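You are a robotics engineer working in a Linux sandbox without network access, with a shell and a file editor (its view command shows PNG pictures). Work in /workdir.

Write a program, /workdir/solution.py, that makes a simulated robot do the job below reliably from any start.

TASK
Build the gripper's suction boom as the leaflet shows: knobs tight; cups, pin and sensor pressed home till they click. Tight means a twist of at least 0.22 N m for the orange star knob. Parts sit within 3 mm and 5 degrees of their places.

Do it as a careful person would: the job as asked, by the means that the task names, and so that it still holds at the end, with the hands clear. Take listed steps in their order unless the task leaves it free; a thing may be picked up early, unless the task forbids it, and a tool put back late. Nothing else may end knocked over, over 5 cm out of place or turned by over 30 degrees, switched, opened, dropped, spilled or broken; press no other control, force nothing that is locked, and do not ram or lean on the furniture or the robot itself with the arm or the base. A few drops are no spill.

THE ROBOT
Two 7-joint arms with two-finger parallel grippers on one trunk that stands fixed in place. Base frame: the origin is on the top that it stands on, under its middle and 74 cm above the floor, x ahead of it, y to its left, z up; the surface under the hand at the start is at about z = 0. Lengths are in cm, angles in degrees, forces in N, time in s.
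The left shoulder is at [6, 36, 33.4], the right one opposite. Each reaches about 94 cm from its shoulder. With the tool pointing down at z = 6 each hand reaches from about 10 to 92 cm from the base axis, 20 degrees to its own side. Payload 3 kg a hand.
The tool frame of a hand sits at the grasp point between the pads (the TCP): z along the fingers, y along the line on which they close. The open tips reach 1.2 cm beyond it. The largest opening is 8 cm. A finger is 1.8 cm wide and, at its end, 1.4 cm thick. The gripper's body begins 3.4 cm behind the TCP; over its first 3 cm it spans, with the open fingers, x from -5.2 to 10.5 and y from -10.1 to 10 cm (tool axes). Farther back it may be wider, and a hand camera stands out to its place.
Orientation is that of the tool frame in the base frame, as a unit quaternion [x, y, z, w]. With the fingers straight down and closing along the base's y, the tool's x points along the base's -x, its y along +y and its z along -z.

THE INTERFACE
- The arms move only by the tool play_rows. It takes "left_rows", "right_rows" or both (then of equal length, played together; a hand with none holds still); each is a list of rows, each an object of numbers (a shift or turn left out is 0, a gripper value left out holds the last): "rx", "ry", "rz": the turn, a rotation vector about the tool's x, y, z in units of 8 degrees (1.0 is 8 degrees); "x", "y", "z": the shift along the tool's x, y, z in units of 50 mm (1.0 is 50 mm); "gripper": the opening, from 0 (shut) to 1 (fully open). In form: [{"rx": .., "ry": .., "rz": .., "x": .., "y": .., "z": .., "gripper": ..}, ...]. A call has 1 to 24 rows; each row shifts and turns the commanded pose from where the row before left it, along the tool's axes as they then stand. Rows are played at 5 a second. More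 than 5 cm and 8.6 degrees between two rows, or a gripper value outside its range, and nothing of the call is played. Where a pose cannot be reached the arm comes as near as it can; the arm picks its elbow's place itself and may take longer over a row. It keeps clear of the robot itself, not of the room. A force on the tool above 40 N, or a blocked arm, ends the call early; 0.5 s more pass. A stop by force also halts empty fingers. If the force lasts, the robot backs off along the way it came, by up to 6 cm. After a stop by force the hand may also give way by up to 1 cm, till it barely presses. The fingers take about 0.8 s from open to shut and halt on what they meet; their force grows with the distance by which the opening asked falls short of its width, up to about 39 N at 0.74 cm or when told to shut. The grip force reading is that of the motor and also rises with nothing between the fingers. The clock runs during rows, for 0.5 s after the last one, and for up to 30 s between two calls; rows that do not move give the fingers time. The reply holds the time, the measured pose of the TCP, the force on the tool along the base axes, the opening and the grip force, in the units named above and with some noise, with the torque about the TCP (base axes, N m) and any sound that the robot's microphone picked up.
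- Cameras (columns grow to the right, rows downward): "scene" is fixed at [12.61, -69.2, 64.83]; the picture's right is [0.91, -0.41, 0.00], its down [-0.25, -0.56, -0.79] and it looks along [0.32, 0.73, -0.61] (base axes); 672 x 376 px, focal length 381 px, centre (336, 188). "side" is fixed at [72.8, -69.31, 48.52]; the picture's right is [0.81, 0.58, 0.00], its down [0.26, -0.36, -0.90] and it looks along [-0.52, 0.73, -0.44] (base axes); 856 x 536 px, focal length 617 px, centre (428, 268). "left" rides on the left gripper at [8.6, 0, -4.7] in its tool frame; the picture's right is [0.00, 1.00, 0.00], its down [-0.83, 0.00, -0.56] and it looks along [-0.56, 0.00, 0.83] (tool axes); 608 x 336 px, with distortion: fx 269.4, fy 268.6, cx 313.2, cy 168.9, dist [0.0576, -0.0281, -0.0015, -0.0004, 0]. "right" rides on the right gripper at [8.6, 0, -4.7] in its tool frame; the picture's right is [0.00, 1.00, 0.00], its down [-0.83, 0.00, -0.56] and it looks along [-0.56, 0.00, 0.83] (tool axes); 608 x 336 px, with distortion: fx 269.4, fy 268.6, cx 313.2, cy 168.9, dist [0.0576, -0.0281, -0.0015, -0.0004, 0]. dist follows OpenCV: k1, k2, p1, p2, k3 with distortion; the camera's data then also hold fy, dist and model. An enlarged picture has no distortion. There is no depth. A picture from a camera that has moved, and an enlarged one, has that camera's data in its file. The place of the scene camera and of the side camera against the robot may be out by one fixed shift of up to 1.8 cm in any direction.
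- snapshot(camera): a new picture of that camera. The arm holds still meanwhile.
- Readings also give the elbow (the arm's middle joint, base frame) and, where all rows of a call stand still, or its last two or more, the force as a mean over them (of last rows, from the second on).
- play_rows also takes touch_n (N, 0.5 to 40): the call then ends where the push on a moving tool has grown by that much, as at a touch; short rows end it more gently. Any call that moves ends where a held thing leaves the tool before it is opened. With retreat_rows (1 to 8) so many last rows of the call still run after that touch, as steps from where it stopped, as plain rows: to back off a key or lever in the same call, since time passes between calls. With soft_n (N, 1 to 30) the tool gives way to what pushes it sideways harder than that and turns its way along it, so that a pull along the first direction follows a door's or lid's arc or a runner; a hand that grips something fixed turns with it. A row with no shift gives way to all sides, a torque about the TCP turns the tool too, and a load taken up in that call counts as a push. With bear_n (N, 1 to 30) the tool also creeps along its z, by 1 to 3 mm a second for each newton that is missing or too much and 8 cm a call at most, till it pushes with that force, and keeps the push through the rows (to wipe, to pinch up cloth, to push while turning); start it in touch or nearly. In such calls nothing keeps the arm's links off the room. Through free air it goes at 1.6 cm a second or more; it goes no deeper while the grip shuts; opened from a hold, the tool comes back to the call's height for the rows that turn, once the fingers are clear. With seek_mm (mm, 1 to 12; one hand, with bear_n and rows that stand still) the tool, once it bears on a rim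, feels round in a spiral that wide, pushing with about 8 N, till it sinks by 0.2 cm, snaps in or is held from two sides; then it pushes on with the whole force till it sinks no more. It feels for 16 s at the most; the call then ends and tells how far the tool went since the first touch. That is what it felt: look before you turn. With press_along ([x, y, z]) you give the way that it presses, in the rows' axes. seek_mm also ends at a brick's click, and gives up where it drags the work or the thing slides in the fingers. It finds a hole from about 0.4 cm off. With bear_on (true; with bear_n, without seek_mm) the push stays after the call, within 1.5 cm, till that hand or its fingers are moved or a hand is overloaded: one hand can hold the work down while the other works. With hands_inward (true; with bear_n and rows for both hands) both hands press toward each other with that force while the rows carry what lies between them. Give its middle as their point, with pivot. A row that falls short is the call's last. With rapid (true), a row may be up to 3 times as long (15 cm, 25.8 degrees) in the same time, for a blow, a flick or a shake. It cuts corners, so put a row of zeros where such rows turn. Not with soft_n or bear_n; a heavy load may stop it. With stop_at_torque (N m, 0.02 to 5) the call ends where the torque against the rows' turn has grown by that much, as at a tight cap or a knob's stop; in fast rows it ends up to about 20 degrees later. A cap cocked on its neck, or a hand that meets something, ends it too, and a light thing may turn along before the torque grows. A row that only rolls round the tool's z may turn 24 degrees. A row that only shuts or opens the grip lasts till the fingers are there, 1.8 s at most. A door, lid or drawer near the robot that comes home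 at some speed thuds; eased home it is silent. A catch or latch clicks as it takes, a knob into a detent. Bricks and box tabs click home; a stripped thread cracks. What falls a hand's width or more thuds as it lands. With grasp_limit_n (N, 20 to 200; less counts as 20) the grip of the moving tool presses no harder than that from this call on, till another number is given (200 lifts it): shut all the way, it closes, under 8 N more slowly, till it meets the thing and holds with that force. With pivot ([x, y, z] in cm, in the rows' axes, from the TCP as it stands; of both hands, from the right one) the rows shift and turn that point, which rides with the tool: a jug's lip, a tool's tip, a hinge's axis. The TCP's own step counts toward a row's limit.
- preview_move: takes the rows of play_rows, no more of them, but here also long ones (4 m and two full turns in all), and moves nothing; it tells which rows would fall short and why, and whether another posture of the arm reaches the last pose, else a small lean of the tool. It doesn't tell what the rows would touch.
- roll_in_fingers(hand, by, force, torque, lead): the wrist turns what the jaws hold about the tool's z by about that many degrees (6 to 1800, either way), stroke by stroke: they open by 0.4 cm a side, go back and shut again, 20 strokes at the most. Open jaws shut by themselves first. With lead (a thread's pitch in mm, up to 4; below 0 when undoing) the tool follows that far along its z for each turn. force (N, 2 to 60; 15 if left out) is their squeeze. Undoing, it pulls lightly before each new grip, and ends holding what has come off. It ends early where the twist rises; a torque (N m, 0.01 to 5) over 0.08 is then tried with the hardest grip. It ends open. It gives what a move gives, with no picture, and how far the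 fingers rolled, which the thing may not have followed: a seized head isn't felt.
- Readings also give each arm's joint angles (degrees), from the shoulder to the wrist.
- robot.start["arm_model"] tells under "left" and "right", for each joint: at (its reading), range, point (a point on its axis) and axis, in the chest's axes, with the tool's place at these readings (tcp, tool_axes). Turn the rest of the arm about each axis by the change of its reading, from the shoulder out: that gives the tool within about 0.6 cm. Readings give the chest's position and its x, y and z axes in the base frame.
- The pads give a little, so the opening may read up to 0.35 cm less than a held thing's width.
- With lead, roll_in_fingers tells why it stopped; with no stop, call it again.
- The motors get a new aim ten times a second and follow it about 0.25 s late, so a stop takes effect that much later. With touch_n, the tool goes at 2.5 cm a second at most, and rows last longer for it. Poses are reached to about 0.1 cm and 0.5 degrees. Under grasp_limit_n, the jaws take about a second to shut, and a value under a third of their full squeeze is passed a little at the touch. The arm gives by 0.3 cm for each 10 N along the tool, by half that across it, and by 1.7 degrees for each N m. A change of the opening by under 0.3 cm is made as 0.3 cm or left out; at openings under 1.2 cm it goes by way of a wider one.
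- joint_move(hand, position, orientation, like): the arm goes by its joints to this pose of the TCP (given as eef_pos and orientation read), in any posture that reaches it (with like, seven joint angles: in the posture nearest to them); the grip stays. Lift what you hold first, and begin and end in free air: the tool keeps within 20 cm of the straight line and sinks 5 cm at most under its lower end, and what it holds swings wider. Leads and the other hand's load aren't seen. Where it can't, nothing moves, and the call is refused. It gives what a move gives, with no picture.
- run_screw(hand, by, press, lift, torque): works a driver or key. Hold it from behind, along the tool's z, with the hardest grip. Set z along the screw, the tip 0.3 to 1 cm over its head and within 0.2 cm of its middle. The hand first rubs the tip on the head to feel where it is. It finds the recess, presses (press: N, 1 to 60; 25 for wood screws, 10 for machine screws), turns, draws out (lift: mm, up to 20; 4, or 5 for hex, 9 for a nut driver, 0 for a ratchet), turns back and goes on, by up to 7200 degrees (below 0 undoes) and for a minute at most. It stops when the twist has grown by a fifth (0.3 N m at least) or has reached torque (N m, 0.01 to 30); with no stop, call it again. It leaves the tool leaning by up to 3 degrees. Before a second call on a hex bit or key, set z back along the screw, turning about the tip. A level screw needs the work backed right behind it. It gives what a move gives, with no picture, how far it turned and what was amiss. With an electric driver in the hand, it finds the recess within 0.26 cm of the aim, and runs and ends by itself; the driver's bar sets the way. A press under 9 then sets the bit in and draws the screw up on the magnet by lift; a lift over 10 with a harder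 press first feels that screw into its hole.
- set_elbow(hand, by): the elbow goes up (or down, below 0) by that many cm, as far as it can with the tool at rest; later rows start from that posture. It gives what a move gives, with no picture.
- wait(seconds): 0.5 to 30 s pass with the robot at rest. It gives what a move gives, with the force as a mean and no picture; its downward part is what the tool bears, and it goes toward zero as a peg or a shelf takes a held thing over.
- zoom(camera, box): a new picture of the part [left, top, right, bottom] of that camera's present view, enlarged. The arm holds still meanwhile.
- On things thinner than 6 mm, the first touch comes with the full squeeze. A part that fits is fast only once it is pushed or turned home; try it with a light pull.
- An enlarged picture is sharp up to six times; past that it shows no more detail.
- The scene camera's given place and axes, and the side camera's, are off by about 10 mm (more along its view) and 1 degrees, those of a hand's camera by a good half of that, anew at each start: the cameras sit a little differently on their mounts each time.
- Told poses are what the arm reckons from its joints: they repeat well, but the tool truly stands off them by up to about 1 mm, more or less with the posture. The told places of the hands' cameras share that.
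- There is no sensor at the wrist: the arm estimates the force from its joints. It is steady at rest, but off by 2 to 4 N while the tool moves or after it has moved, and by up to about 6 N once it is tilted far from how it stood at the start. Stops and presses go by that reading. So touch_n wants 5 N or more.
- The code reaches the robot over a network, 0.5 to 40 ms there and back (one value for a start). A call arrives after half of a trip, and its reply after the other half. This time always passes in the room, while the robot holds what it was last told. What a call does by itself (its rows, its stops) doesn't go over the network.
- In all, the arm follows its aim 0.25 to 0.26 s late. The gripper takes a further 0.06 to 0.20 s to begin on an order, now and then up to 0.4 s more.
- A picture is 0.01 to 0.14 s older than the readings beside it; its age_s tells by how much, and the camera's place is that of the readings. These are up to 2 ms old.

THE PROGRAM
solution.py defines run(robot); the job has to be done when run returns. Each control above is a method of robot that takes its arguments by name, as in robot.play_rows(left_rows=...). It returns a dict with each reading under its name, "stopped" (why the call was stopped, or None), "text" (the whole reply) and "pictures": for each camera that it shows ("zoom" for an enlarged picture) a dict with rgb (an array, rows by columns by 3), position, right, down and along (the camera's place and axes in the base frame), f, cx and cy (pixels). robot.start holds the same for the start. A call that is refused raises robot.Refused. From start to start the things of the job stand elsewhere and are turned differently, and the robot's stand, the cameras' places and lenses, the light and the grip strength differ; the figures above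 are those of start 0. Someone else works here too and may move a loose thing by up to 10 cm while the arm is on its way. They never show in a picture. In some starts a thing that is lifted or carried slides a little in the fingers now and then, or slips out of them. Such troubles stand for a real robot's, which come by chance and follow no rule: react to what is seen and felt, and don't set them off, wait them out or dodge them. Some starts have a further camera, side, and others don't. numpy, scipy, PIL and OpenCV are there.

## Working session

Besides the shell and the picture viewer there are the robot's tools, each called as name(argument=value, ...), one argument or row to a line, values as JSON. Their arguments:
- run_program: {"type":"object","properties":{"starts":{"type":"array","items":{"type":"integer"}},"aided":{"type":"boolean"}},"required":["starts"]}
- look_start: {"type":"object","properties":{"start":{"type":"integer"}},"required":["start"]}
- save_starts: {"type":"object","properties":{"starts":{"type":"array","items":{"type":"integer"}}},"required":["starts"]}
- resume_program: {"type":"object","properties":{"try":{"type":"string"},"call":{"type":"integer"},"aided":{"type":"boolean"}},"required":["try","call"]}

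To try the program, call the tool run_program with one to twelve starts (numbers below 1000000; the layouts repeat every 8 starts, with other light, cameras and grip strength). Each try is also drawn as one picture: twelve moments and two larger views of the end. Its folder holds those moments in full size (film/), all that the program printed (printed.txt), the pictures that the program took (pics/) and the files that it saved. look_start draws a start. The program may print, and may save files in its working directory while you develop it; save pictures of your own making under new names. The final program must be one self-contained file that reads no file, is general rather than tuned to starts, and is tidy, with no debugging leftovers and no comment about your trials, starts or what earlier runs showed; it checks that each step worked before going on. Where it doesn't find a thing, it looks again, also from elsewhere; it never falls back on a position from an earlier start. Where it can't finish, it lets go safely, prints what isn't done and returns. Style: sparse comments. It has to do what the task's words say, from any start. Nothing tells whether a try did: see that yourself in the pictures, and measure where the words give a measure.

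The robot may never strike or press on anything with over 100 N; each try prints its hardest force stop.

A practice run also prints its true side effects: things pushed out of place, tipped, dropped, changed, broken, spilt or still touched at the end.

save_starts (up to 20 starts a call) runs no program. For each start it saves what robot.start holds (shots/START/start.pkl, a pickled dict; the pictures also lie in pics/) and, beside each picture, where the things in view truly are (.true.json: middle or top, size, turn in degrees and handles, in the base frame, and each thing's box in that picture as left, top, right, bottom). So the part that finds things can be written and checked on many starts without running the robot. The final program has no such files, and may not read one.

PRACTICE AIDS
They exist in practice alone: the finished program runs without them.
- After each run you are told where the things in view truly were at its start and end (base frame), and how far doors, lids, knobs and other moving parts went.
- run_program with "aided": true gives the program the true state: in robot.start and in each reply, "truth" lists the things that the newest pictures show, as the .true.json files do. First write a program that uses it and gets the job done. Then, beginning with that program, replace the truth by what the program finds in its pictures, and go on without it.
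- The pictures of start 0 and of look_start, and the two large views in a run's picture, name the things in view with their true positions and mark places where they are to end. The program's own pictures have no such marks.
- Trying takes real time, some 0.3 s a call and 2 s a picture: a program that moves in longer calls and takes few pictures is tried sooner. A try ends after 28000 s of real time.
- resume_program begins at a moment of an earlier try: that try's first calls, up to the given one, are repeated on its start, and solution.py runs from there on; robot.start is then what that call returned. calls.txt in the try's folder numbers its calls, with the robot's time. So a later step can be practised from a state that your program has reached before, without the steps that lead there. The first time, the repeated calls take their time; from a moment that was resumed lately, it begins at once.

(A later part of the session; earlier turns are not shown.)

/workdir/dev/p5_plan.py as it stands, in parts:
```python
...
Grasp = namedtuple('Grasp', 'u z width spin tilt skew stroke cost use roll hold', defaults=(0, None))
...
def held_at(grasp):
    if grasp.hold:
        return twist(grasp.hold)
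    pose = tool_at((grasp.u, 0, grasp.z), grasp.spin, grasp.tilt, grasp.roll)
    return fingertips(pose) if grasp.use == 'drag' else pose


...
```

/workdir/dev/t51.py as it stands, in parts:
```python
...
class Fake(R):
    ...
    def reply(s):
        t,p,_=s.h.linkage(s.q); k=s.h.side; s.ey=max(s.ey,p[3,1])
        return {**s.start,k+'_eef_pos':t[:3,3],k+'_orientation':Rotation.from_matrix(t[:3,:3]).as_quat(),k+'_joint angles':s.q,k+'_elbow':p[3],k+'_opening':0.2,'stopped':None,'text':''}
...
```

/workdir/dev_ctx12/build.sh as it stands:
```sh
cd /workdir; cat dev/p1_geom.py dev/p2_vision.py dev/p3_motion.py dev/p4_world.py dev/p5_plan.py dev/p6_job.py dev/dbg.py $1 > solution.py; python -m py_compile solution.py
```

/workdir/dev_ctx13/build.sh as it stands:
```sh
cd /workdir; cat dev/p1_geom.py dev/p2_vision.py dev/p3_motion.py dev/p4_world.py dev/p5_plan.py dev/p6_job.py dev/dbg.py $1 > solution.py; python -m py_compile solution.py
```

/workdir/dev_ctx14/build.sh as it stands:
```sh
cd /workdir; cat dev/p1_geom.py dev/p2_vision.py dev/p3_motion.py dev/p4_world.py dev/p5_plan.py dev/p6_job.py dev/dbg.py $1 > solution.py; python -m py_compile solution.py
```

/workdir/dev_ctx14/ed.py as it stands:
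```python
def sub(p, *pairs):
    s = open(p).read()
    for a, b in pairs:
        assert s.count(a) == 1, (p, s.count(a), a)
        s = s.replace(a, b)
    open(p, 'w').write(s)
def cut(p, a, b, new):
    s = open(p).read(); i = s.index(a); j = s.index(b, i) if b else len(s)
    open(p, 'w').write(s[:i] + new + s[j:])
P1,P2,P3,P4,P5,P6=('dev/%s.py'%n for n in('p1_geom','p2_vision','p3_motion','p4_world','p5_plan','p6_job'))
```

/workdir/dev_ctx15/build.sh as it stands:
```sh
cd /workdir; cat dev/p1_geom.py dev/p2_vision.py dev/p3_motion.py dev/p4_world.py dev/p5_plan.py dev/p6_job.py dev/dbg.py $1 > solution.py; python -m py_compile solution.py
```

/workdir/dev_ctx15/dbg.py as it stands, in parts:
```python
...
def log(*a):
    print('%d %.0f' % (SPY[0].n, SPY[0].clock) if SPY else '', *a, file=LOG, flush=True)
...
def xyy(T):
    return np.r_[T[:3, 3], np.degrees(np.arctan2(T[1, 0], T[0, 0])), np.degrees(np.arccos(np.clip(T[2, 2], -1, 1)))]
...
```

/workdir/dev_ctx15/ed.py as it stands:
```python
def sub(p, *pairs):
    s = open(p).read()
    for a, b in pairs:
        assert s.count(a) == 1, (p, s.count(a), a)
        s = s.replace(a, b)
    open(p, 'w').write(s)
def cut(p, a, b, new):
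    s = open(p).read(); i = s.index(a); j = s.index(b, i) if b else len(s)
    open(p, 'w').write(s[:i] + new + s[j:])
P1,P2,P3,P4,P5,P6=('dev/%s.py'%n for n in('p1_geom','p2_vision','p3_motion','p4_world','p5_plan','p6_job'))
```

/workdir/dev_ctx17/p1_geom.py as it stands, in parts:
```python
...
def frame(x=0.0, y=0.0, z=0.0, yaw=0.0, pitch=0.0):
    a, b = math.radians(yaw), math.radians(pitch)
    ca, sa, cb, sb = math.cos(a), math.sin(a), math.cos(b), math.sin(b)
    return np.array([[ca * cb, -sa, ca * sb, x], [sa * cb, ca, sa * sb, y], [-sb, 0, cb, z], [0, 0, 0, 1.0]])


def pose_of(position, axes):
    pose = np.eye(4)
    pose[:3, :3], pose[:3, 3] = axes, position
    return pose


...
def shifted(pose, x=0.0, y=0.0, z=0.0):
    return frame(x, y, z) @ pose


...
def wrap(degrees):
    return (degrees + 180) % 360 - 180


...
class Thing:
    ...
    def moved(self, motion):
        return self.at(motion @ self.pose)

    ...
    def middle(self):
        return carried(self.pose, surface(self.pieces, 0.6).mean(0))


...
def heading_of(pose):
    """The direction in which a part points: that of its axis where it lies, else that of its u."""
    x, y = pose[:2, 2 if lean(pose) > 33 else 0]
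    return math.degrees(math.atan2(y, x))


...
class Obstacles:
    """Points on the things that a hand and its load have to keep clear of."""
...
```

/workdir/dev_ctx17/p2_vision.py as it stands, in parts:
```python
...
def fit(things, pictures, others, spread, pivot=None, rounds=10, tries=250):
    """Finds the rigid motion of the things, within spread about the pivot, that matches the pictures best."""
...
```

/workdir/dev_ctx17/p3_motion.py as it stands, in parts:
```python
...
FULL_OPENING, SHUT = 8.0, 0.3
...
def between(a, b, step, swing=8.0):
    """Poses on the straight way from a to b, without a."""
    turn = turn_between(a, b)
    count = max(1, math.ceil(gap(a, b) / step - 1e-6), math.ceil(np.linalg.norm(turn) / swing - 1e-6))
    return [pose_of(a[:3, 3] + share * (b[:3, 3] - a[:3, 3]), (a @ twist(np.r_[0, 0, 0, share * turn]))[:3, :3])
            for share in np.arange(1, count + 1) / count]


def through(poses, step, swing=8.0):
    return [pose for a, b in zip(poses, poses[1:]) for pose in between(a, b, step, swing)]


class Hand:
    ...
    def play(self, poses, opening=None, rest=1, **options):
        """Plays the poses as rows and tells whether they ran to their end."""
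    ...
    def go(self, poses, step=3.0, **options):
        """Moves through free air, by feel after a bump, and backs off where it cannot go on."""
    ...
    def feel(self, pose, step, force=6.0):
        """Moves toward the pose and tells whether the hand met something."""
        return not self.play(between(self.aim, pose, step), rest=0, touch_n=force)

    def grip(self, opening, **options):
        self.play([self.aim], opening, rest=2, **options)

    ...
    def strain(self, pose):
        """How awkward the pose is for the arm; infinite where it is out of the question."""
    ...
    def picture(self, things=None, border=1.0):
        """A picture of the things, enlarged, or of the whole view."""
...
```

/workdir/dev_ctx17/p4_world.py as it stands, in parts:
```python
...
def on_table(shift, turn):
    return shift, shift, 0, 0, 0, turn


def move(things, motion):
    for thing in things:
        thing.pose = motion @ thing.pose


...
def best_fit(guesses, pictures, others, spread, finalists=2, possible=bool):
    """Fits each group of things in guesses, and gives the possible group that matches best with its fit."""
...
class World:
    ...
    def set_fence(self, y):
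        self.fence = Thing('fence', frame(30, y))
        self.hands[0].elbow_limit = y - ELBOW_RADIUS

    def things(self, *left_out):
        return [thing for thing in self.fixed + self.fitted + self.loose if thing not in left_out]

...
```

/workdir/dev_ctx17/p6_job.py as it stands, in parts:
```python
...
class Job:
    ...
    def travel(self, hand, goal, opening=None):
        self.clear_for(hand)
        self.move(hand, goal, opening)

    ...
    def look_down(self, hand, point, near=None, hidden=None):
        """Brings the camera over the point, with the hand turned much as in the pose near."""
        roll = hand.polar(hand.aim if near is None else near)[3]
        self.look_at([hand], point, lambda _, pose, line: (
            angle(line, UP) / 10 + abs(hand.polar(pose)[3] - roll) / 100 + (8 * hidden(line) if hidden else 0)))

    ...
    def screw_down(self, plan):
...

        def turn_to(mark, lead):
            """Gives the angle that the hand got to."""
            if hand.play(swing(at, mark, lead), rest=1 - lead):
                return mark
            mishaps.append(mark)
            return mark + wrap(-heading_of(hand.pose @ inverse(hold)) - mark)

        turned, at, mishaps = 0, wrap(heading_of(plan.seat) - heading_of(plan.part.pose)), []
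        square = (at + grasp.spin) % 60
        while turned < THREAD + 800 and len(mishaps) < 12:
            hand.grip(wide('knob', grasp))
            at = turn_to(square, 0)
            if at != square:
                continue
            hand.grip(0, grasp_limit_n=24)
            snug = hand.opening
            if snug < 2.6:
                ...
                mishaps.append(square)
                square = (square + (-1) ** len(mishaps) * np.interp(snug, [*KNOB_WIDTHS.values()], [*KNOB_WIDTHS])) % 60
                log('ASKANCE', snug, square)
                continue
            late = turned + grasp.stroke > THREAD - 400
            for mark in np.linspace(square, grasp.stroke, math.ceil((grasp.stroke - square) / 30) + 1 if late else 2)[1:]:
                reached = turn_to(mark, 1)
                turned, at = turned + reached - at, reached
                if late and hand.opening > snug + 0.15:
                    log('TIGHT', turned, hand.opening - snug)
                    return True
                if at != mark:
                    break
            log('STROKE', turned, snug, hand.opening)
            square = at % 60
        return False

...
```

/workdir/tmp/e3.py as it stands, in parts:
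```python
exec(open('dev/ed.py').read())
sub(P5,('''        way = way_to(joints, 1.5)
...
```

```bash
cd /workdir && cat > tmp/e4.py <<'EOF'
exec(open('dev/ed.py').read())
sub(P6,
("        turned, at, mishaps = 0, wrap(heading_of(plan.seat) - heading_of(plan.part.pose)), []\n",
 "        turned, spread, mishaps = 0, 0, []\n        at = wrap(heading_of(plan.seat) - heading_of(plan.part.pose))\n"),
("                if late and hand.opening > snug + 0.15:\n",
 "                spread += late * max(0, hand.opening - snug - 0.03)\n                if spread > 0.115:\n"),
)
EOF
python tmp/e4.py
cat > dev/x19.py <<'EOF'

def _run(robot):
    hand = Hand(robot, 'right'); top = hand.aim; rng = np.random.default_rng(1); stops = Counter()
    for k in range(60):
        near = shifted(top, *rng.normal(0, 0.06, 3))
        hand.go([shifted(near, z=1.0)], step=1.0)
        hand.feel(near, 0.4, 8)
        if k % 2:
            hand.feel(shifted(near, z=-0.55), 0.06)
            stops['slow touch'] += 'limit' in (hand.reply['stopped'] or '')
        hand.play([hand.aim] * 10, rest=0, bear_n=9, bear_on=True)
        stops[k % 2] += bool(hand.reply['stopped'])
        hand.aim = hand.pose
    hand.go([shifted(top, z=4.0)], step=1.0)
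    print(stops)
EOF
sh dev/build.sh "dev/x16.py dev/x19.py"
```

```text
(no output)
```

resume_program(
  try="060_start126",
  call=268,
)

```text
start 126: the program crashed; ended at 502 s after 77 calls; force stops 10, the hardest at 59 N; side effects: none; picture: runs/061_start126/film.png
truly, at the start (base frame, cm): black cup arm middle [17.4, 19.3, 3.7], turned -123.0 degrees; yellow stem spring middle [43.0, 18.6, 1.7], turned -92.0 degrees; black cup arm middle [30.5, 23.6, 3.7], turned -68.0 degrees; yellow stem spring middle [46.7, 27.1, 1.7], turned -101.0 degrees; black cup arm middle [31.8, 34.4, 3.7], turned -79.0 degrees; yellow stem spring middle [51.8, 28.9, 1.7], turned -115.0 degrees; red locator block middle [32.3, -33.4, 1.5], turned -88.0 degrees; blue bellows cup middle [43.0, -29.0, 2.9], turned -90.0 degrees; blue bellows cup middle [43.0, -37.0, 2.9], turned -90.0 degrees; blue bellows cup middle [43.0, -45.0, 2.9], turned -90.0 degrees; tall locating pin middle [26.0, -47.0, 5.6], turned -90.0 degrees; orange-tipped sensor middle [32.0, -47.0, 4.6], turned -90.0 degrees; orange star knob middle [34.1, -3.4, 1.2], turned -84.0 degrees; orange star knob middle [42.3, 6.7, 1.2], turned -87.0 degrees; orange star knob middle [39.9, -6.1, 1.2], turned -92.0 degrees; orange star knob middle [45.7, -5.9, 1.2], turned -115.0 degrees
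truly, at the end (base frame, cm): black cup arm middle [32.3, -23.5, 8.9], turned -90.0 degrees; yellow stem spring middle [43.0, 18.6, 1.7], turned -92.0 degrees; black cup arm middle [32.3, 9.6, 8.9], turned -90.0 degrees; yellow stem spring middle [46.7, 27.1, 1.7], turned -101.0 degrees; black cup arm middle [27.7, -12.5, 8.9], turned 90.0 degrees; yellow stem spring middle [51.8, 28.9, 1.7], turned -115.0 degrees; red locator block middle [32.5, -33.4, 1.5], turned -88.0 degrees; blue bellows cup middle [43.0, -29.0, 2.9], turned -90.0 degrees; blue bellows cup middle [43.0, -37.0, 2.9], turned -90.0 degrees; blue bellows cup middle [43.0, -45.0, 2.9], turned -90.0 degrees; tall locating pin middle [26.0, -47.0, 5.6], turned -90.0 degrees; orange-tipped sensor middle [32.0, -47.0, 4.6], turned -90.0 degrees; orange star knob middle [41.9, -15.1, 1.2], turned -49.0 degrees; orange star knob middle [42.3, 6.7, 1.2], turned -87.0 degrees; orange star knob middle [39.9, -6.1, 1.2], turned -92.0 degrees; orange star knob middle [45.7, -5.9, 1.2], turned -115.0 degrees
Traceback (most recent call last):
  File "solution.py", line 2713, in run
    _run(robot); log('END', time.process_time())
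    ~~~~^^^^^^^
  File "solution.py", line 2719, in _run
    hand.go([shifted(near, z=1.0)], step=1.0)
    ~~~~~~~^^^^^^^^^^^^^^^^^^^^^^^^^^^^^^^^^^
  File "solution.py", line 774, in go
    raise Trouble(f'the {self.side} hand was stopped: {why}') if why else OutOfReach(f'the {self.side} hand fell short')
<run_path>.Trouble: the right hand was stopped: stopped in row 1 (right hand): the force on the tool passed its limit at 44 N (the readings are from after the stop); the commanded pose is now the measured one
```

```bash
cd /workdir; sed 's/Tz.*q3 -*[0-9]*//; s/the force on the tool passed its//; s/(the readings.*//' runs/061_start126/log.txt | cut -c1-170
```

```text
3 394    r 3  [33.97, -32.66, 5.56] yaw -58 lean 12 F [0.2, -1.3, -0.9]   
4 395    r 3 {'touch_n': 8} [33.96, -32.65, 4.67] yaw -58 lean 12 F [0.0, 0.4, 1.0]   
5 396    r 10 {'bear_n': 9, 'bear_on': True} [33.94, -32.65, 4.38] yaw -58 lean 12 F [-0.3, -0.8, -1.0]  stopped in row 4 (right hand):  limit at 40 N 
6 397    r 3  [33.85, -32.66, 5.59] yaw -58 lean 12 F [-2.5, -0.1, -3.5]   
7 398    r 3 {'touch_n': 8} [33.91, -32.67, 4.67] yaw -58 lean 12 F [-0.6, -0.5, -0.5]   
8 400    r 10 {'touch_n': 6.0} [33.93, -32.68, 4.43] yaw -58 lean 12 F [-1.5, -0.7, -0.2]  stopped in row 6 (right hand):  limit at 40 N 
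9 403    r 10 {'bear_n': 9, 'bear_on': True} [33.94, -32.66, 4.4] yaw -58 lean 12 F [-3.8, 0.4, 7.7]   
10 404    r 3  [33.87, -32.69, 5.38] yaw -58 lean 12 F [-3.8, -1.5, -2.9]   
11 405    r 3 {'touch_n': 8} [33.93, -32.7, 4.46] yaw -58 lean 12 F [-1.1, -1.2, -1.4]   
12 407    r 10 {'bear_n': 9, 'bear_on': True} [33.95, -32.66, 4.38] yaw -58 lean 12 F [-0.9, -1.5, 9.4]   
13 408    r 3  [33.9, -32.71, 5.34] yaw -58 lean 13 F [-1.7, 0.6, -2.6]   
14 410    r 3 {'touch_n': 8} [33.95, -32.67, 4.41] yaw -58 lean 13 F [-1.0, 0.2, 0.3]   
15 411    r 10 {'touch_n': 6.0} [33.95, -32.68, 4.41] yaw -58 lean 13 F [-1.5, -0.2, 0.5]  stopped in row 3 (right hand): TOUCH 
16 413    r 10 {'bear_n': 9, 'bear_on': True} [33.95, -32.67, 4.38] yaw -58 lean 13 F [-3.6, 0.9, 12.8]   
17 414    r 3  [33.86, -32.71, 5.28] yaw -58 lean 12 F [-1.8, -0.5, -2.1]   
18 416    r 3 {'touch_n': 8} [33.89, -32.72, 4.39] yaw -58 lean 12 F [-1.0, -1.1, 0.1]   
19 418    r 10 {'bear_n': 9, 'bear_on': True} [33.86, -32.74, 4.39] yaw -58 lean 12 F [-3.4, -0.4, 4.6]   
20 419    r 3  [33.99, -32.72, 5.33] yaw -58 lean 12 F [-2.8, -1.0, -1.9]   
21 420    r 3 {'touch_n': 8} [34.05, -32.67, 4.42] yaw -58 lean 12 F [-2.5, -0.6, 0.1]   
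22 422    r 10 {'touch_n': 6.0} [34.06, -32.68, 4.4] yaw -58 lean 12 F [-1.9, -0.4, 0.6]  stopped in row 4 (right hand): TOUCH 
23 423    r 10 {'bear_n': 9, 'bear_on': True} [34.02, -32.64, 4.41] yaw -58 lean 12 F [-0.1, -2.0, -0.1]  stopped in row 5 (right hand):  limit at 59 N 
24 424    r 3  [33.9, -32.75, 5.6] yaw -58 lean 12 F [-0.4, -0.9, -1.2]   
25 425    r 3 {'touch_n': 8} [33.91, -32.75, 4.57] yaw -58 lean 12 F [-0.1, -1.2, 1.9]   
26 427    r 10 {'bear_n': 9, 'bear_on': True} [33.84, -32.75, 4.41] yaw -58 lean 12 F [0.8, -0.3, 0.1]  stopped in row 4 (right hand):  limit at 57 N 
27 428    r 3  [33.98, -32.68, 5.61] yaw -58 lean 12 F [-0.1, 0.5, -4.2]   
28 429    r 3 {'touch_n': 8} [33.98, -32.7, 4.67] yaw -58 lean 12 F [-2.6, -2.0, -1.7]   
29 431    r 10 {'touch_n': 6.0} [33.99, -32.7, 4.41] yaw -58 lean 12 F [-1.0, 0.5, -1.2]  stopped in row 8 (right hand): TOUCH 
30 434    r 10 {'bear_n': 9, 'bear_on': True} [34.0, -32.62, 4.38] yaw -58 lean 12 F [-2.5, 0.4, 10.1]   
31 435    r 3  [33.77, -32.81, 5.4] yaw -58 lean 13 F [-2.2, -0.3, -1.5]   
32 436    r 3 {'touch_n': 8} [33.82, -32.85, 4.45] yaw -58 lean 12 F [-1.3, 1.1, 1.8]   
33 438    r 10 {'bear_n': 9, 'bear_on': True} [33.68, -32.83, 4.39] yaw -58 lean 12 F [-1.8, -0.2, -0.3]   
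34 439    r 3  [34.04, -32.72, 5.29] yaw -58 lean 12 F [-2.9, -1.0, -2.2]   
35 440    r 3 {'touch_n': 8} [34.02, -32.72, 4.45] yaw -58 lean 12 F [-2.5, -0.9, 1.0]   
36 442    r 10 {'touch_n': 6.0} [33.99, -32.74, 4.4] yaw -58 lean 12 F [-1.9, -0.9, 0.7]  stopped in row 5 (right hand): TOUCH 
37 445    r 10 {'bear_n': 9, 'bear_on': True} [33.92, -32.69, 4.39] yaw -58 lean 12 F [-3.3, -2.1, 11.3]   
38 446    r 3  [34.09, -32.7, 5.31] yaw -58 lean 12 F [-0.7, -1.2, -2.4]   
39 447    r 3 {'touch_n': 8} [34.11, -32.81, 4.41] yaw -58 lean 12 F [0.0, 0.3, -1.8]   
40 448    r 10 {'bear_n': 9, 'bear_on': True} [34.09, -32.74, 4.41] yaw -58 lean 12 F [-0.3, 0.0, -1.4]  stopped in row 5 (right hand):  limit at 42 N 
41 450    r 3  [34.11, -32.72, 5.57] yaw -58 lean 12 F [-1.7, -1.3, -2.3]   
42 451    r 3 {'touch_n': 8} [34.16, -32.7, 4.62] yaw -58 lean 12 F [-0.5, -1.5, -0.6]   
43 452    r 10 {'touch_n': 6.0} [34.15, -32.72, 4.41] yaw -58 lean 12 F [-1.5, -0.7, -0.1]  stopped in row 7 (right hand):  limit at 40 N 
44 455    r 10 {'bear_n': 9, 'bear_on': True} [34.18, -32.7, 4.39] yaw -58 lean 12 F [-1.5, -1.1, 11.0]   
45 456    r 3  [33.82, -32.78, 5.28] yaw -58 lean 12 F [-1.0, 0.7, -2.3]   
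46 457    r 3 {'touch_n': 8} [33.92, -32.84, 4.44] yaw -58 lean 13 F [-2.2, -1.7, -0.3]   
47 460    r 10 {'bear_n': 9, 'bear_on': True} [33.88, -32.79, 4.39] yaw -58 lean 12 F [-2.2, -2.8, 10.4]   
48 461    r 3  [33.91, -32.83, 5.3] yaw -58 lean 12 F [-1.4, -1.0, -3.0]   
49 462    r 3 {'touch_n': 8} [33.95, -32.83, 4.39] yaw -58 lean 12 F [-1.6, 0.9, 6.0]   
50 464    r 10 {'touch_n': 6.0} [33.98, -32.82, 4.41] yaw -58 lean 12 F [-1.4, 0.1, 0.6]  stopped in row 5 (right hand): TOUCH 
51 464    r 10 {'bear_n': 9, 'bear_on': True} [34.06, -32.81, 4.4] yaw -58 lean 12 F [1.6, -0.9, 0.2]  stopped in row 2 (right hand):  limit at 58 N 
52 465    r 3  [33.92, -32.8, 5.6] yaw -58 lean 12 F [-0.9, -0.5, -0.1]   
53 466    r 3 {'touch_n': 8} [33.97, -32.86, 4.57] yaw -58 lean 12 F [-2.1, -0.6, -0.8]   
54 469    r 10 {'bear_n': 9, 'bear_on': True} [33.92, -32.69, 4.38] yaw -58 lean 12 F [-3.7, -0.3, 9.1]   
55 470    r 3  [33.91, -32.73, 5.29] yaw -58 lean 13 F [-1.2, -1.1, -2.0]   
56 471    r 3 {'touch_n': 8} [33.93, -32.77, 4.4] yaw -58 lean 13 F [-1.9, -0.8, -1.2]   
57 473    r 10 {'touch_n': 6.0} [33.94, -32.76, 4.4] yaw -58 lean 13 F [-1.0, -1.2, -1.1]  stopped in row 4 (right hand): TOUCH 
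58 475    r 10 {'bear_n': 9, 'bear_on': True} [33.94, -32.76, 4.38] yaw -58 lean 13 F [-3.1, -1.3, 11.6]   
59 476    r 3  [33.99, -32.66, 5.35] yaw -58 lean 12 F [-2.0, -0.8, -2.6]   
60 477    r 3 {'touch_n': 8} [33.98, -32.67, 4.46] yaw -58 lean 12 F [-1.2, 0.0, -1.8]   
61 480    r 10 {'bear_n': 9, 'bear_on': True} [33.96, -32.64, 4.4] yaw -58 lean 12 F [-1.3, -2.0, 6.3]   
62 481    r 3  [33.94, -32.64, 5.32] yaw -58 lean 12 F [-2.2, 0.0, -2.6]   
63 482    r 3 {'touch_n': 8} [33.96, -32.65, 4.43] yaw -58 lean 12 F [-0.7, -0.5, 0.5]   
64 483    r 10 {'touch_n': 6.0} [33.97, -32.64, 4.44] yaw -58 lean 12 F [-1.1, -0.6, 1.1]  stopped in row 2 (right hand): TOUCH 
65 486    r 10 {'bear_n': 9, 'bear_on': True} [33.84, -32.65, 4.39] yaw -58 lean 12 F [-7.2, -1.9, 17.3]   
66 487    r 3  [34.01, -32.79, 5.42] yaw -58 lean 12 F [-2.7, -2.5, -1.3]   
67 488    r 3 {'touch_n': 8} [34.08, -32.75, 4.47] yaw -58 lean 12 F [-1.7, -0.7, -1.4]   
68 489    r 10 {'bear_n': 9, 'bear_on': True} [34.12, -32.75, 4.44] yaw -58 lean 12 F [-1.2, -1.1, -0.3]  stopped in row 2 (right hand):  limit at 40 N 
69 490    r 3  [33.97, -32.85, 5.51] yaw -58 lean 12 F [-0.1, -2.1, -2.5]   
70 491    r 3 {'touch_n': 8} [33.94, -32.85, 4.55] yaw -58 lean 12 F [-0.3, -1.2, 0.9]   
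71 493    r 10 {'touch_n': 6.0} [33.98, -32.82, 4.4] yaw -58 lean 12 F [-4.6, -0.5, 13.2]  stopped in row 7 (right hand): TOUCH 
72 496    r 10 {'bear_n': 9, 'bear_on': True} [33.89, -32.79, 4.4] yaw -58 lean 12 F [-3.3, -1.6, 9.7]   
73 497    r 3  [33.96, -32.72, 5.22] yaw -58 lean 12 F [0.1, -2.7, -2.8]   
74 498    r 3 {'touch_n': 8} [33.99, -32.72, 4.43] yaw -58 lean 12 F [1.1, -1.4, -0.1]  stopped in row 3 (right hand):  limit at 56 N 
75 501    r 10 {'bear_n': 9, 'bear_on': True} [33.91, -32.68, 4.41] yaw -58 lean 12 F [1.4, -0.4, 1.5]   
76 501    r 3  [33.88, -32.69, 4.42] yaw -58 lean 12 F [0.5, -0.3, -1.1]  stopped in row 1 (right hand):  limit at 44 N 
77 502    r 2 {'touch_n': 12} [33.89, -32.69, 4.42] yaw -58 lean 12 F [0.2, -1.0, 0.1]   
```

```bash
cd /workdir && sed -n 1,60p dev/p5_plan.py; grep -h "PLAN.*drag" runs/04[5-9]*/log.txt runs/05*/log.txt runs/060*/log.txt | cut -d' ' -f3- | cut -c1-110 | sed 's/stage [0-9.]* //' | sort | uniq -c; grep -n "'block'" dev/p1_geom.py; grep -n "^SADDLE\|^LEGS" -A2 dev/p1_geom.py
```

```text
# ---------------------------------------------------------------- planning

# A part is gripped at (u, 0, z) of its frame, where it has that width, with the hand turned by spin and tilted about
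# the closing line. A skew lets the closing jaws swing the part round; stroke is the turn of one grip on a knob.
# A grip that is made up for a part as it lies has a hold instead: the tool's shift and turn in the part's frame.
Grasp = namedtuple('Grasp', 'u z width spin tilt skew stroke cost use roll hold', defaults=(0, None))
Plan = namedtuple('Plan', 'cost hand part grasp way seat final', defaults=(False,))
HANDLES = {'arm': [*((u, 0, 2.4) for u in (-1.7, 0, 1.7, 3.5, 5.2)), (0, 0, 0.3), (0, 0, 0.8), (5, 0, 4.4), (5, 0, 5.3)],
           'block': [*((1.7 * k, 0, 2.4) for k in range(-3, 4)), *((0, v, z) for v in (-1, 0, 1) for z in (0.3, 0.8))],
           **{kind: [(0, 0, z) for z in heights] for kind, heights in (
               ('knob', (0.2, 1.8, 2.4)), ('spring', (0.6, 1.65, 2.7)), ('cup', (0.6, 2.2, 2.7, 3.8)),
               ('sensor', (2.8, 4.4, 5.8, 7.0)), ('pin', (2.8, 4.4, 5.8, 7.0, 7.6, 8.1)))}}
ROUND = {'spring': (2.4, 1.95), 'cup': (2.5, 4.1), 'sensor': (5.9, 1.8), 'pin': (7.2, 1.4)}
# The knob's width between the jaws, by how far these are turned off its hollows.
KNOB_WIDTHS = {0: 2.97, 10: 3.18, 20: 3.32, 30: 3.4}
HOVER = {'arm': 5.0, 'block': 5.0, 'knob': 3.0, 'spring': 5.8, 'cup': 2.6, 'sensor': 3.0, 'pin': 3.0}
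APPROACH = 6.0
DETOUR = 1.0


@lru_cache(None)
def grasps(kind):
    """The grips on a part: those fit to mount it, those that only carry it, and fingertips that drag it."""
    result, spins = [], range(0, 360, 15)
    for tilt in (0, -12, 12, -24, 24, -35, 35, -45):
        if kind == 'block':
            result += [Grasp(u, 3.2 if abs(u) < 3 else 2.9, 3.6, spin, tilt, skew, 0, abs(u) / 8 + abs(skew) / 20, 'mount')
                       for u in np.linspace(-5.2, 5.2, 13).round(1) for spin in (0, 180) for skew in range(-48, 49, 8)
                       if abs(u) + abs(skew) / 19 < 5.3]
            result += [Grasp(u, 3.0, SHUT, spin, tilt, 0, 0, 3 + abs(u) / 4, 'drag', roll)
                       for u in (0, -1.9, 1.9) for spin in spins for roll in (0, -14, 14) if -30 < tilt <= 0]
        elif kind == 'knob':
            ways = [(2.8, 0, 0.5, 'carry'), (2.3, 0, 0, 'carry')]
            ways += [(2.3, stroke, cost + abs(tilt) / 10, 'mount') for stroke, cost in ((180, 0), (120, 0.4), (60, 1.4))
                     if abs(tilt) < 30]
            result += [Grasp(0, z, KNOB_WIDTHS[abs(off)], spin + off, tilt, 0, stroke, cost + abs(off) / 15, use)
                       for spin in spins[::4] for off in (0, -10, 10, -20, 20) for z, stroke, cost, use in ways]
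        elif kind == 'arm':
            result += [Grasp(5, 5.0, 1.2, spin, tilt, 0, 0, 0, 'carry' if spin else 'mount') for spin in spins]
        else:
            result += [Grasp(0, *ROUND[kind], spin, tilt, 0, 0, 0, 'mount') for spin in spins]
    return result


def tool_at(point, spin, tilt, roll):
    return frame(*point, spin, -tilt) @ twist([0, 0, 0, roll, 0, 0]) @ DOWN


def fingertips(pose):
    """The tool pose that has the shut fingers' lowest corner where the pose has the TCP."""
    low_x, low_y = np.sign(pose[2, :2].round(3))
    return pose @ frame(0.9 * low_x, (1.4 + SHUT / 2) * low_y, -1.2)


def made_up(part, tool, width, cost, use):
    hold = np.r_[carried(inverse(part.pose), tool[:3, 3]), turn_between(part.pose, tool)]
    return Grasp(0, 0, width, 0, 0, 0, 0, cost, use, 0, tuple(hold))


      6 PLAN block left [  0.    3.    0.3 270.  -12.    0.    0.    3. ] drag 0 lean 12 12 [0. 0. 1.] [ 16
      3 PLAN block left [  1.9    3.     0.3  135.     0.     0.     0.     3.48] drag 14 lean 14 14 [0. 0
      1 PLAN block left [  1.9    3.     0.3  135.     0.     0.     0.     3.48] drag 14 lean 14 14 [0. 0.
      1 PLAN block left [  1.9    3.     0.3  135.   -12.     0.     0.     3.48] drag 14 lean 18 18 [0. 0
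      1 PLAN block left [  1.9    3.     0.3  240.   -12.     0.     0.     3.48] drag -14 lean 18 18 [0. 
      3 PLAN block left [  1.9    3.     0.3  255.   -12.     0.     0.     3.48] drag 0 lean 12 12 [0. 0.
      1 PLAN block left [  1.9    3.     0.3  255.   -12.     0.     0.     3.48] drag 0 lean 12 12 [0. 0. 
      4 PLAN block left [  1.9    3.     0.3  270.   -12.     0.     0.     3.48] drag -14 lean 18 18 [ 0.
      1 PLAN block left [  1.9    3.     0.3  270.   -12.     0.     0.     3.48] drag -14 lean 18 18 [ 0.2
      5 PLAN block right [  1.9    3.     0.3  300.   -12.     0.     0.     3.48] drag 0 lean 12 12 [0. 0
      1 PLAN block right [  1.9    3.     0.3  300.   -24.     0.     0.     3.48] drag 0 lean 24 24 [0. 0
131:    'block': (*saddle(-6.4, 6.4, 'red'), hole(0.6, 3.0, u=-5), hole(0.75, 3.0, u=5),
239:RESTS = {'arm': ((0, 0, 0), (90, 0, 1), (-90, 0, 1)), 'block': ((0, 0, 0), (90, 0, 1), (-90, 0, 1), (180, 0, 2)),
276:        return angle(up, rest_up) if thing.kind in ('arm', 'block') else abs(angle(up, UP) - angle(rest_up, UP))
```

```bash
cd /workdir && sed -n 96,158p dev/p5_plan.py; cat > dev/x19.py <<'EOF'

def _run(robot):
    hand = Hand(robot, 'right'); rng = np.random.default_rng(1); stops = Counter(); n = Counter()
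    block = Thing('block', frame(32.3, -33.39, 0, 2.12)); boom = Thing('boom', frame(30, -7))
    around = Obstacles([boom, Thing('arm', frame(30, -23.5, 5.2)), Thing('pin', frame(26, -47, .5)), Thing('sensor', frame(32, -47, .5))])
    for u, spin, tilt, roll in [(1.9, 300, -12, 14), (1.9, 300, -12, -14), (1.9, 300, -24, 0), (1.9, 300, -12, 4), (1.9, 300, -12, -4), (1.9, 315, -12, 0), (2.6, 300, -12, 0), (1.9, 300, -12, 0)]:
        g = Grasp(u, 3.0, SHUT, spin, tilt, 0, 0, 0, 'drag', roll); top = block.pose @ held_at(g)
        room = hand.room(around, [top, shifted(top, z=1)], SHUT); log('VARIANT', u, spin, tilt, roll, room)
        if room < 0.05: continue
        for k in range(12):
            near = shifted(top, *rng.normal(0, 0.06, 2), 0.25)
            hand.play(through([hand.aim, shifted(hand.aim, z=1.0), shifted(near, z=1.0)], 1.0))
            if not hand.feel(near, 0.4, 8):
                hand.play([hand.aim] * 10, rest=0, bear_n=9, bear_on=True)
                n[g] += 1; stops[g] += bool(hand.reply['stopped'])
            hand.aim = hand.pose
        print(u, spin, tilt, roll, stops[g], 'of', n[g])
    hand.play(between(hand.aim, shifted(hand.aim, z=4.0), 1.0))
EOF
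sh dev/build.sh "dev/x16.py dev/x19.py"
```

```text
def held_at(grasp):
    if grasp.hold:
        return twist(grasp.hold)
    pose = tool_at((grasp.u, 0, grasp.z), grasp.spin, grasp.tilt, grasp.roll)
    return fingertips(pose) if grasp.use == 'drag' else pose


def swung(pose, grasp, share=1.0):
    """The part's pose once the jaws have swung it by that share of the skew."""
    return pose @ frame(grasp.u, yaw=share * grasp.skew) @ frame(-grasp.u) if grasp.skew else pose


def pick_pose(pose, grasp):
    return swung(pose, grasp) @ held_at(grasp)


def wide(kind, grasp, picking=False):
    """The opening with which the fingers go round the part."""
    skew = math.radians(abs(grasp.skew)) * picking
    width = (grasp.width + 2 * math.sin(skew)) / math.cos(skew)
    return width if grasp.use == 'drag' else min(FULL_OPENING, width + {'cup': 2.2, 'knob': 1.2}.get(kind, 1.4))


def crowding(spare):
    return math.inf if spare < 0 else 2.5 * max(0.0, 0.8 - spare) + 15 * max(0.0, 0.2 - spare)


@lru_cache(None)
def alone(kind):
    return Obstacles([Thing(kind, frame(z=50))])


@lru_cache(None)
def slips_on(kind, grasp, way):
    """Whether the open hand, coming from that direction in the part's frame, keeps clear of the part itself."""
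    poses = [shifted(pick_pose(frame(z=50), grasp), *np.multiply(way, d)) for d in (0, 1, 2, 4, 6)]
    if grasp.hold and alone(kind).room(poses[:1], grasp.width) < -0.3:
        return False
    return alone(kind).room(poses, wide(kind, grasp, True)) > -0.15


def pick_cost(hand, part, grasp, around):
    """The cost of taking the part with this grasp, and the direction in which the hand comes and goes."""
    pose, opening = pick_pose(part.pose, grasp), wide(part.kind, grasp, True)
    cost = crowding(hand.room(around, [pose], opening))
    if cost == math.inf:
        return cost, None
    seated = part.points()[:, 2].min() > 0.3
    least = min(0.3, around.beside(part, [part.pose])) - 0.1
    if grasp.skew and around.beside(part, [swung(part.pose, grasp, k / 4) for k in range(1, 5)]) < least:
        return math.inf, None
    ways = [(0, UP)] + [(0.3, -pose[:3, 2])] * (lean(pose) > 5 and not seated)
    ways += [(1.5, levelled(pose)[:3, :3] @ (side, 0, 0.08)) for side in (-1, 1) if grasp.hold and not seated]
    for extra, way in ways:
        motions = [frame(*way * d) for d in (0.7, 1.5, 2.5, 4, APPROACH)]
        motions = np.array(motions + [shifted(motions[-1], z=z) for z in (3, 6)])
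        total = max(cost, crowding(hand.room(around, motions @ pose, opening)))
        if total < math.inf and (seated or around.beside(part, motions @ swung(part.pose, grasp)) >= least):
            if grasp.use == 'drag' or slips_on(part.kind, grasp, tuple(np.round(way @ part.pose[:3, :3], 1))):
                return total + extra + hand.strain(motions[4] @ pose) / 2, way
    return math.inf, None
```

resume_program(
  try="060_start126",
  call=268,
)

```text
start 126: the program ran to its end; ended at 489 s after 68 calls; force stops 7, the hardest at 80 N; side effects: none; picture: runs/062_start126/film.png
truly, at the start (base frame, cm): black cup arm middle [17.4, 19.3, 3.7], turned -123.0 degrees; yellow stem spring middle [43.0, 18.6, 1.7], turned -92.0 degrees; black cup arm middle [30.5, 23.6, 3.7], turned -68.0 degrees; yellow stem spring middle [46.7, 27.1, 1.7], turned -101.0 degrees; black cup arm middle [31.8, 34.4, 3.7], turned -79.0 degrees; yellow stem spring middle [51.8, 28.9, 1.7], turned -115.0 degrees; red locator block middle [32.3, -33.4, 1.5], turned -88.0 degrees; blue bellows cup middle [43.0, -29.0, 2.9], turned -90.0 degrees; blue bellows cup middle [43.0, -37.0, 2.9], turned -90.0 degrees; blue bellows cup middle [43.0, -45.0, 2.9], turned -90.0 degrees; tall locating pin middle [26.0, -47.0, 5.6], turned -90.0 degrees; orange-tipped sensor middle [32.0, -47.0, 4.6], turned -90.0 degrees; orange star knob middle [34.1, -3.4, 1.2], turned -84.0 degrees; orange star knob middle [42.3, 6.7, 1.2], turned -87.0 degrees; orange star knob middle [39.9, -6.1, 1.2], turned -92.0 degrees; orange star knob middle [45.7, -5.9, 1.2], turned -115.0 degrees
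truly, at the end (base frame, cm): black cup arm middle [32.3, -23.5, 8.9], turned -90.0 degrees; yellow stem spring middle [43.0, 18.6, 1.7], turned -92.0 degrees; black cup arm middle [32.3, 9.6, 8.9], turned -90.0 degrees; yellow stem spring middle [46.7, 27.1, 1.7], turned -101.0 degrees; black cup arm middle [27.7, -12.5, 8.9], turned 90.0 degrees; yellow stem spring middle [51.8, 28.9, 1.7], turned -115.0 degrees; red locator block middle [32.4, -33.4, 1.5], turned -87.0 degrees; blue bellows cup middle [43.0, -29.0, 2.9], turned -90.0 degrees; blue bellows cup middle [43.0, -37.0, 2.9], turned -90.0 degrees; blue bellows cup middle [43.0, -45.0, 2.9], turned -90.0 degrees; tall locating pin middle [26.0, -47.0, 5.6], turned -90.0 degrees; orange-tipped sensor middle [32.0, -47.0, 4.6], turned -90.0 degrees; orange star knob middle [41.9, -15.1, 1.2], turned -49.0 degrees; orange star knob middle [42.3, 6.7, 1.2], turned -87.0 degrees; orange star knob middle [39.9, -6.1, 1.2], turned -92.0 degrees; orange star knob middle [45.7, -5.9, 1.2], turned -115.0 degrees
1.9 300 -24 0 3 of 8
2.6 300 -12 0 1 of 9
```

```bash
cd /workdir && sed 's/Tz.*q3 -*[0-9]*//; s/the force on the tool passed its//; s/(the readings.*//' runs/062_start126/log.txt | grep "VARIANT\|limit" | cut -c1-170; sed -n 100,150p dev/p1_geom.py; sed -n 300,352p dev/p5_plan.py
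```

```text
2 0 VARIANT 1.9 300 -12 14 0.04218749999999999
2 0 VARIANT 1.9 300 -12 -14 0.04218749999999999
2 0 VARIANT 1.9 300 -24 0 0.34658203125
5 396    r 10 {'bear_n': 9, 'bear_on': True} [33.95, -32.98, 4.47] yaw -58 lean 24 F [-0.3, -1.0, 0.4]  stopped in row 3 (right hand):  limit at 40 N 
18 416    r 3 {'touch_n': 8} [33.94, -32.92, 4.51] yaw -58 lean 24 F [-2.3, -0.6, -1.9]  stopped in row 3 (right hand):  limit at 40 N 
26 427    r 10 {'bear_n': 9, 'bear_on': True} [33.93, -32.96, 4.51] yaw -58 lean 24 F [1.1, 0.8, 0.4]  stopped in row 3 (right hand):  limit at 40 N 
31 434    r 3 {'touch_n': 8} [33.92, -32.94, 4.5] yaw -58 lean 24 F [-1.3, 0.0, 3.1]  stopped in row 3 (right hand):  limit at 40 N 
34 437    r 10 {'bear_n': 9, 'bear_on': True} [34.04, -32.87, 4.55] yaw -58 lean 24 F [-1.1, 0.0, -1.6]  stopped in row 3 (right hand):  limit at 40 N 
34 437 VARIANT 1.9 300 -12 4 0.04218749999999999
34 437 VARIANT 1.9 300 -12 -4 0.04218749999999999
34 437 VARIANT 1.9 315 -12 0 0.04218749999999999
34 437 VARIANT 2.6 300 -12 0 0.48359375
43 452    r 10 {'bear_n': 9, 'bear_on': True} [34.49, -32.76, 4.63] yaw -58 lean 12 F [-1.4, -1.8, 2.2]  stopped in row 10 (right hand):  limit at 64 N 
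44 453    r 3  [34.47, -32.75, 4.4] yaw -58 lean 13 F [0.0, -0.5, 5.8]  stopped in row 1 (right hand):  limit at 80 N 
67 488 VARIANT 1.9 300 -12 0 0.04218749999999999


def rod(r0, r1, z0, z1, colour=None, u=0, v=0, lobes=0):
    return Piece(u, v, z0, z1, 0, 0, r0, r1, lobes, colour)


def hole(radius, z, u=0, v=0):
    return rod(radius, radius, z, z, None, u, v)


def saddle(u0, u1, colour):
    return (box(u0, u1, -1.8, 1.8, 1.8, 3.0, colour), box(-2.8, -2.1, -1.8, 1.8, 0, 1.8, colour),
            box(2.1, 2.8, -1.8, 1.8, 0, 1.8, colour), hole(0.52, 3.0))


PITCH = 2.75
HOLES = [k * PITCH for k in range(-8, 9) if k % 4 != 2]
STUDS = [6 * PITCH, 2 * PITCH, -2 * PITCH, -6 * PITCH]
SHAPES = {
    'boom': (box(-2, 2, -23.5, 23.5, 3, 7, 'grey'), box(-2, 2, 23.5, 24.3, 3, 7, 'orange'),
             box(-3.4, 3.4, -24.5, -23.5, 1.6, 8.4, 'black'),
             *(box(-3, 3, v - 1.6, v + 1.6, 0, 5.3, 'blue') for v in (-21, 21)),
             *(box(-5, 5, v - 1.3, v + 1.3, 0, 0.8, 'blue') for v in (-21, 21)),
             *(rod(0.4, 0.4, 7, 9, v=v) for v in STUDS), *(hole(0.35, 7, v=v) for v in HOLES)),
    'leaflet': (box(0, 0.4, -21, 21, 0, 30, 'grey'),),
    'plate': (box(0, 19.7, -21, 21, 0, 0.3),),
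    'ribs': (box(5, 18.4, -12.8, 12.8, 0.3, 7), box(9, 16, -12.8, 12.8, 7, 14)),
    'rack': (box(-5, 5, -1.6, 1.6, 0, 1.6, 'grey'), box(-1.1, 1.1, -3.8, 3.8, 0, 0.4, 'grey')),
    'strip': (box(-1.5, 1.5, -5, 5, 0, 0.8),),
    'arm': (*saddle(-2.8, 6.55, 'black'), rod(0.6, 0.6, 3, 6.25, u=5), rod(0.38, 0.28, 6.25, 7.25, 'yellow', u=5),
            box(6.55, 7.33, -0.45, 0.45, 2.0, 2.8)),
    'block': (*saddle(-6.4, 6.4, 'red'), hole(0.6, 3.0, u=-5), hole(0.75, 3.0, u=5),
              box(-3.45, -2.35, -1.15, 1.15, 3.0, 3.0, 'grey'), box(2.35, 3.45, -1.4, 1.4, 3.0, 3.0, 'grey')),
    'knob': (rod(0.89, 0.89, 0.06, 1.18, 'orange'), rod(1.56, 1.56, 1.18, 2.35, 'orange', lobes=0.14), hole(0.4, 0.06)),
    'spring': (rod(1.0, 1.0, 0.04, 3.26, 'yellow'), hole(0.65, 0.04), hole(0.65, 3.26)),
    'cup': (rod(1.11, 1.11, 0.05, 1.5, 'steel'), rod(1.1, 2.08, 1.5, 2.1, 'blue'), rod(2.08, 2.08, 2.1, 2.31, 'blue'),
            rod(2.08, 1.42, 2.31, 2.75, 'blue'), rod(1.42, 1.42, 2.75, 2.94, 'blue'), rod(1.42, 2.5, 2.94, 4.06, 'blue')),
    'pin': (rod(0.5, 0.5, 0, 1.1), rod(1.0, 1.0, 1.1, 1.58), rod(0.7, 0.7, 1.58, 8.8), rod(0.7, 0.3, 8.8, 10.1)),
    # The flanks of the lying pin mirror the table, so it looks thinner than it is.
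    'lying pin': (rod(0.42, 0.42, 0, 1.1, 'steel'), rod(0.95, 0.95, 1.1, 1.58, 'steel'), rod(0.54, 0.54, 1.58, 8.6, 'steel'),
                  rod(0.54, 0.1, 8.6, 10.1, 'steel')),
    'sensor': (rod(0.63, 0.63, 0, 1.1), rod(1.08, 1.08, 1.1, 1.64), rod(0.9, 0.9, 1.64, 7.03, 'steel'),
               rod(0.85, 0.85, 7.03, 8.0, 'orange')),
    'base': (rod(10, 9, 0, 6), rod(8, 8, 6, 20), rod(8, 13, 20, 26), rod(13, 13, 26, 42)),
    'pole': (rod(6, 6, 0, 70),),
    'fence': (box(-40, 45, 0, 0.1, 0, 90),),
}
# How much narrower a soft part may get in the grip.
SQUASH = {'cup': 1.8}

FINGER = (box(-0.9, 0.9, 0, 1.4, -1.0, 1.2), box(-1.0, 1.0, 0.8, 2.1, -1.9, -1.0), box(-1.05, 1.05, 1.0, 2.6, -3.4, -1.9))

    @cached_property
    def slides(self):
        """Poses to which the part can be dragged, and the cost of getting there and on to the seat."""
        part, result = self.part, []
        least = min(0.4, self.around.beside(part, [part.pose])) - 0.1
        for length, heading in product((1.5, 3, 4.5, 6, 8), range(0, 360, 20)):
            goal = shifted(part.pose, *carried(frame(yaw=heading_of(part.pose) + heading), (length, 0, 0)))
            if self.around.beside(part, between(part.pose, goal, 0.7)) >= least:
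                result.append((length / 8 + self.onward(goal, 5.0), goal))
        return sorted(result, key=lambda spot: spot[0])

    def goals(self, grasp):
        if grasp.use == 'drag':
            return self.slides
        if not grasp.hold:
            return [] if self.part.kind in RODS else self.spots
        return sorted(((cost + more, spot @ pose) for more, turns, pose in self.turnings(grasp)
                       for cost, spot in (self.stopovers if turns and self.part.kind not in RODS else self.spots)),
                      key=lambda goal: goal[0])

    def placing(self, hand, grasp):
        best = (math.inf, None)
        for cost, goal in self.goals(grasp):
            if cost >= best[0]:
                break
            if grasp.use == 'drag':
                poses = [pose @ held_at(grasp) for pose in (*between(self.part.pose, goal, 1.5), shifted(goal, z=3))]
            else:
                poses = place_poses(self.part.kind, grasp, goal, False)
                poses += [poses[-1] @ frame(z=-5)] * bool(grasp.hold)
            cost += max(map(hand.strain, poses))
            if cost < best[0]:
                cost += crowding(hand.room(self.around, poses, wide(self.part.kind, grasp)))
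            if cost < best[0]:
                best = (cost, goal)
        return best

    def indirect(self, hands):
        """Plans that move the part; for a standing one, grips are made up only where none of the usual ones will do."""
        part, placing, plan = self.part, lru_cache(None)(self.placing), None
        for plan in plans(hands, part, self.around, placing, [] if self.staying else self.choice):
            yield plan
        if not (plan or self.staying or part.kind in RODS) and upright(part):
            yield from plans(hands, part, self.around, placing, fallen_grasps(part))


# ---------------------------------------------------------------- pushing a part into the open

Sweep = namedtuple('Sweep', 'gain hand poses outcome')
# What pushes is taken as a row of balls of this radius.
BALL = 0.8
FINGER_BALLS = np.array([(0, y, z) for y in (-0.7, 0.7) for z in np.linspace(0.4, -1.6, 5)])
```

```bash
cd /workdir && sed -n '/^314 /,/^322 /p' runs/060_start126/log.txt | cut -c1-150; cat > dev/x20.py <<'EOF'

def _run(robot):
    job = Job(robot); world = job.world; world.set_fence(57); rng = np.random.default_rng(2)
    hand = job.hands[0]; job.busy = [hand]
    world.fixed += [Thing('boom', frame(30, -7)), Thing('arm', frame(30, -23.5, 5.2)), Thing('arm', frame(30, 9.5, 5.2)), Thing('arm', frame(30, -12.5, 5.2, 180)),
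                    Thing('pin', frame(26, -47, .5)), Thing('sensor', frame(32, -47, .5))]
    world.fixed += [Thing('spring', frame(*p)) for p in ((43, 18.6), (46.7, 27.1), (51.8, 28.9))]
    held = hand.aim
    hand.go([shifted(held, z=16)])
    goal = pose_of((34, 37, 3.25), (frame(yaw=150) @ held)[:3, :3])
    job.travel(hand, shifted(goal, z=6)); hand.feel(goal, 0.2); hand.grip(6); hand.go([shifted(hand.aim, z=8)])
    guess = frame(34, 37, 0, 150) @ frame(-33.25, 37.59) @ frame(33.24, -37.79, 0, 2.1)
    block = Thing('block', frame(*guess[:2, 3], 0, heading_of(guess)))
    job.look_down(hand, block.middle()); pic = hand.picture([block], 5)
    (block,), r = best_fit([[block.moved(frame(x, y))] for x in (-3, 0, 3) for y in (-3, 0, 3)], [pic], world.things(), on_table(1.5, 12)); log('BLOCK', xyy(block.pose), r[1:])
    done = 0
    while done < 110:
        u, spin, tilt, roll = rng.choice([0, 1.9, 1.9, 1.3, 3.6]), rng.integers(24) * 15, rng.choice([0, -12, -12, -24]), rng.choice([0, 0, 0, -14, 14, -6, 6])
        g = Grasp(u, 3.0, SHUT, spin, tilt, 0, 0, 0, 'drag', roll); top = block.pose @ held_at(g)
        if hand.room(world.around(), [top, shifted(top, z=3)], SHUT) < 0.3 or hand.strain(top) > 0.6: continue
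        try:
            world.fixed.append(block)
            try:
                if done % 8 == 7:
                    job.look_down(hand, block.middle()); pic = hand.picture([block], 2)
                    move([block], fit([block], [pic], world.things(block), on_table(0.5, 6)).motion); log('BLOCK', xyy(block.pose)); top = block.pose @ held_at(g)
                job.travel(hand, shifted(top, z=4), SHUT)
            finally: world.fixed.remove(block)
        except Trouble as t: log('TROUBLE', t); done += 1; continue
        done += 1; spikes = []
        for k in range(5):
            near = shifted(top, *rng.normal(0, 0.06, 2), 0.3)
            hand.play(through([hand.aim, shifted(near, z=0.4)], 0.6), rest=0)
            hand.play([hand.aim] * 12, rest=0, bear_n=9, bear_on=True)
            why = hand.reply['stopped'] or ''
            spikes.append(int(why.split('limit at ')[1].split()[0]) if 'limit at' in why else 0)
            hand.aim = hand.pose
        hand.play(through([hand.aim, shifted(top, z=4)], 0.6))
        log('VARIANT', u, spin, tilt, roll, spikes)
EOF
sh dev/build.sh "dev/x16.py dev/x20.py"
```

```text
314 469    l 3 {'grasp_limit_n': 200} [33.24, -37.6, 3.17] yaw 150 lean 0 F [0.5, 0.1, 1.8] Tz -0.07 op 3.56 43.1 E [21  7 36] sw 32 q3 26  
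315 469 PIC p0315 left f 336
315 469 NOTE block [-0.22  0.16  0.  ] [ 0.39  0.7  34.51]
316 471    l 5  [33.25, -37.59, 4.64] yaw 150 lean 0 F [1.2, -0.5, -0.5] Tz -0.09 op 3.56 43.0 E [21  7 37] sw 31 q3 26  
317 472    l 4  [33.23, -37.59, 9.18] yaw 150 lean 0 F [0.1, 0.0, 0.1] Tz -0.05 op 3.56 42.7 E [21  8 39] sw 29 q3 27  
319 478    l 24  [30.23, -1.5, 13.29] yaw -180 lean 0 F [1.1, -1.3, -1.1] Tz -0.16 op 3.56 42.6 E [14 28 64] sw 4 q3 35  
320 479    l 3  [30.38, -1.48, 13.34] yaw -180 lean 0 F [0.7, -1.6, -0.9] Tz -0.13 op 3.56 42.5 E [14 28 64] sw 4 q3 35  
321 479 PIC p0321 left f 354
321 479 HOLD block [  0.65   0.8  116.  ] [-0.01  0.    0.03] [ 0.06 -0.43 -0.  ] [  0.65   0.8  115.71]
322 482    l 5 {'touch_n': 10} [30.32, -1.59, 10.94] yaw -180 lean 0 F [-0.1, -0.8, -1.0] Tz 0.07 op 3.56 43.1 E [16 27 63] sw 7 q3 32  
```

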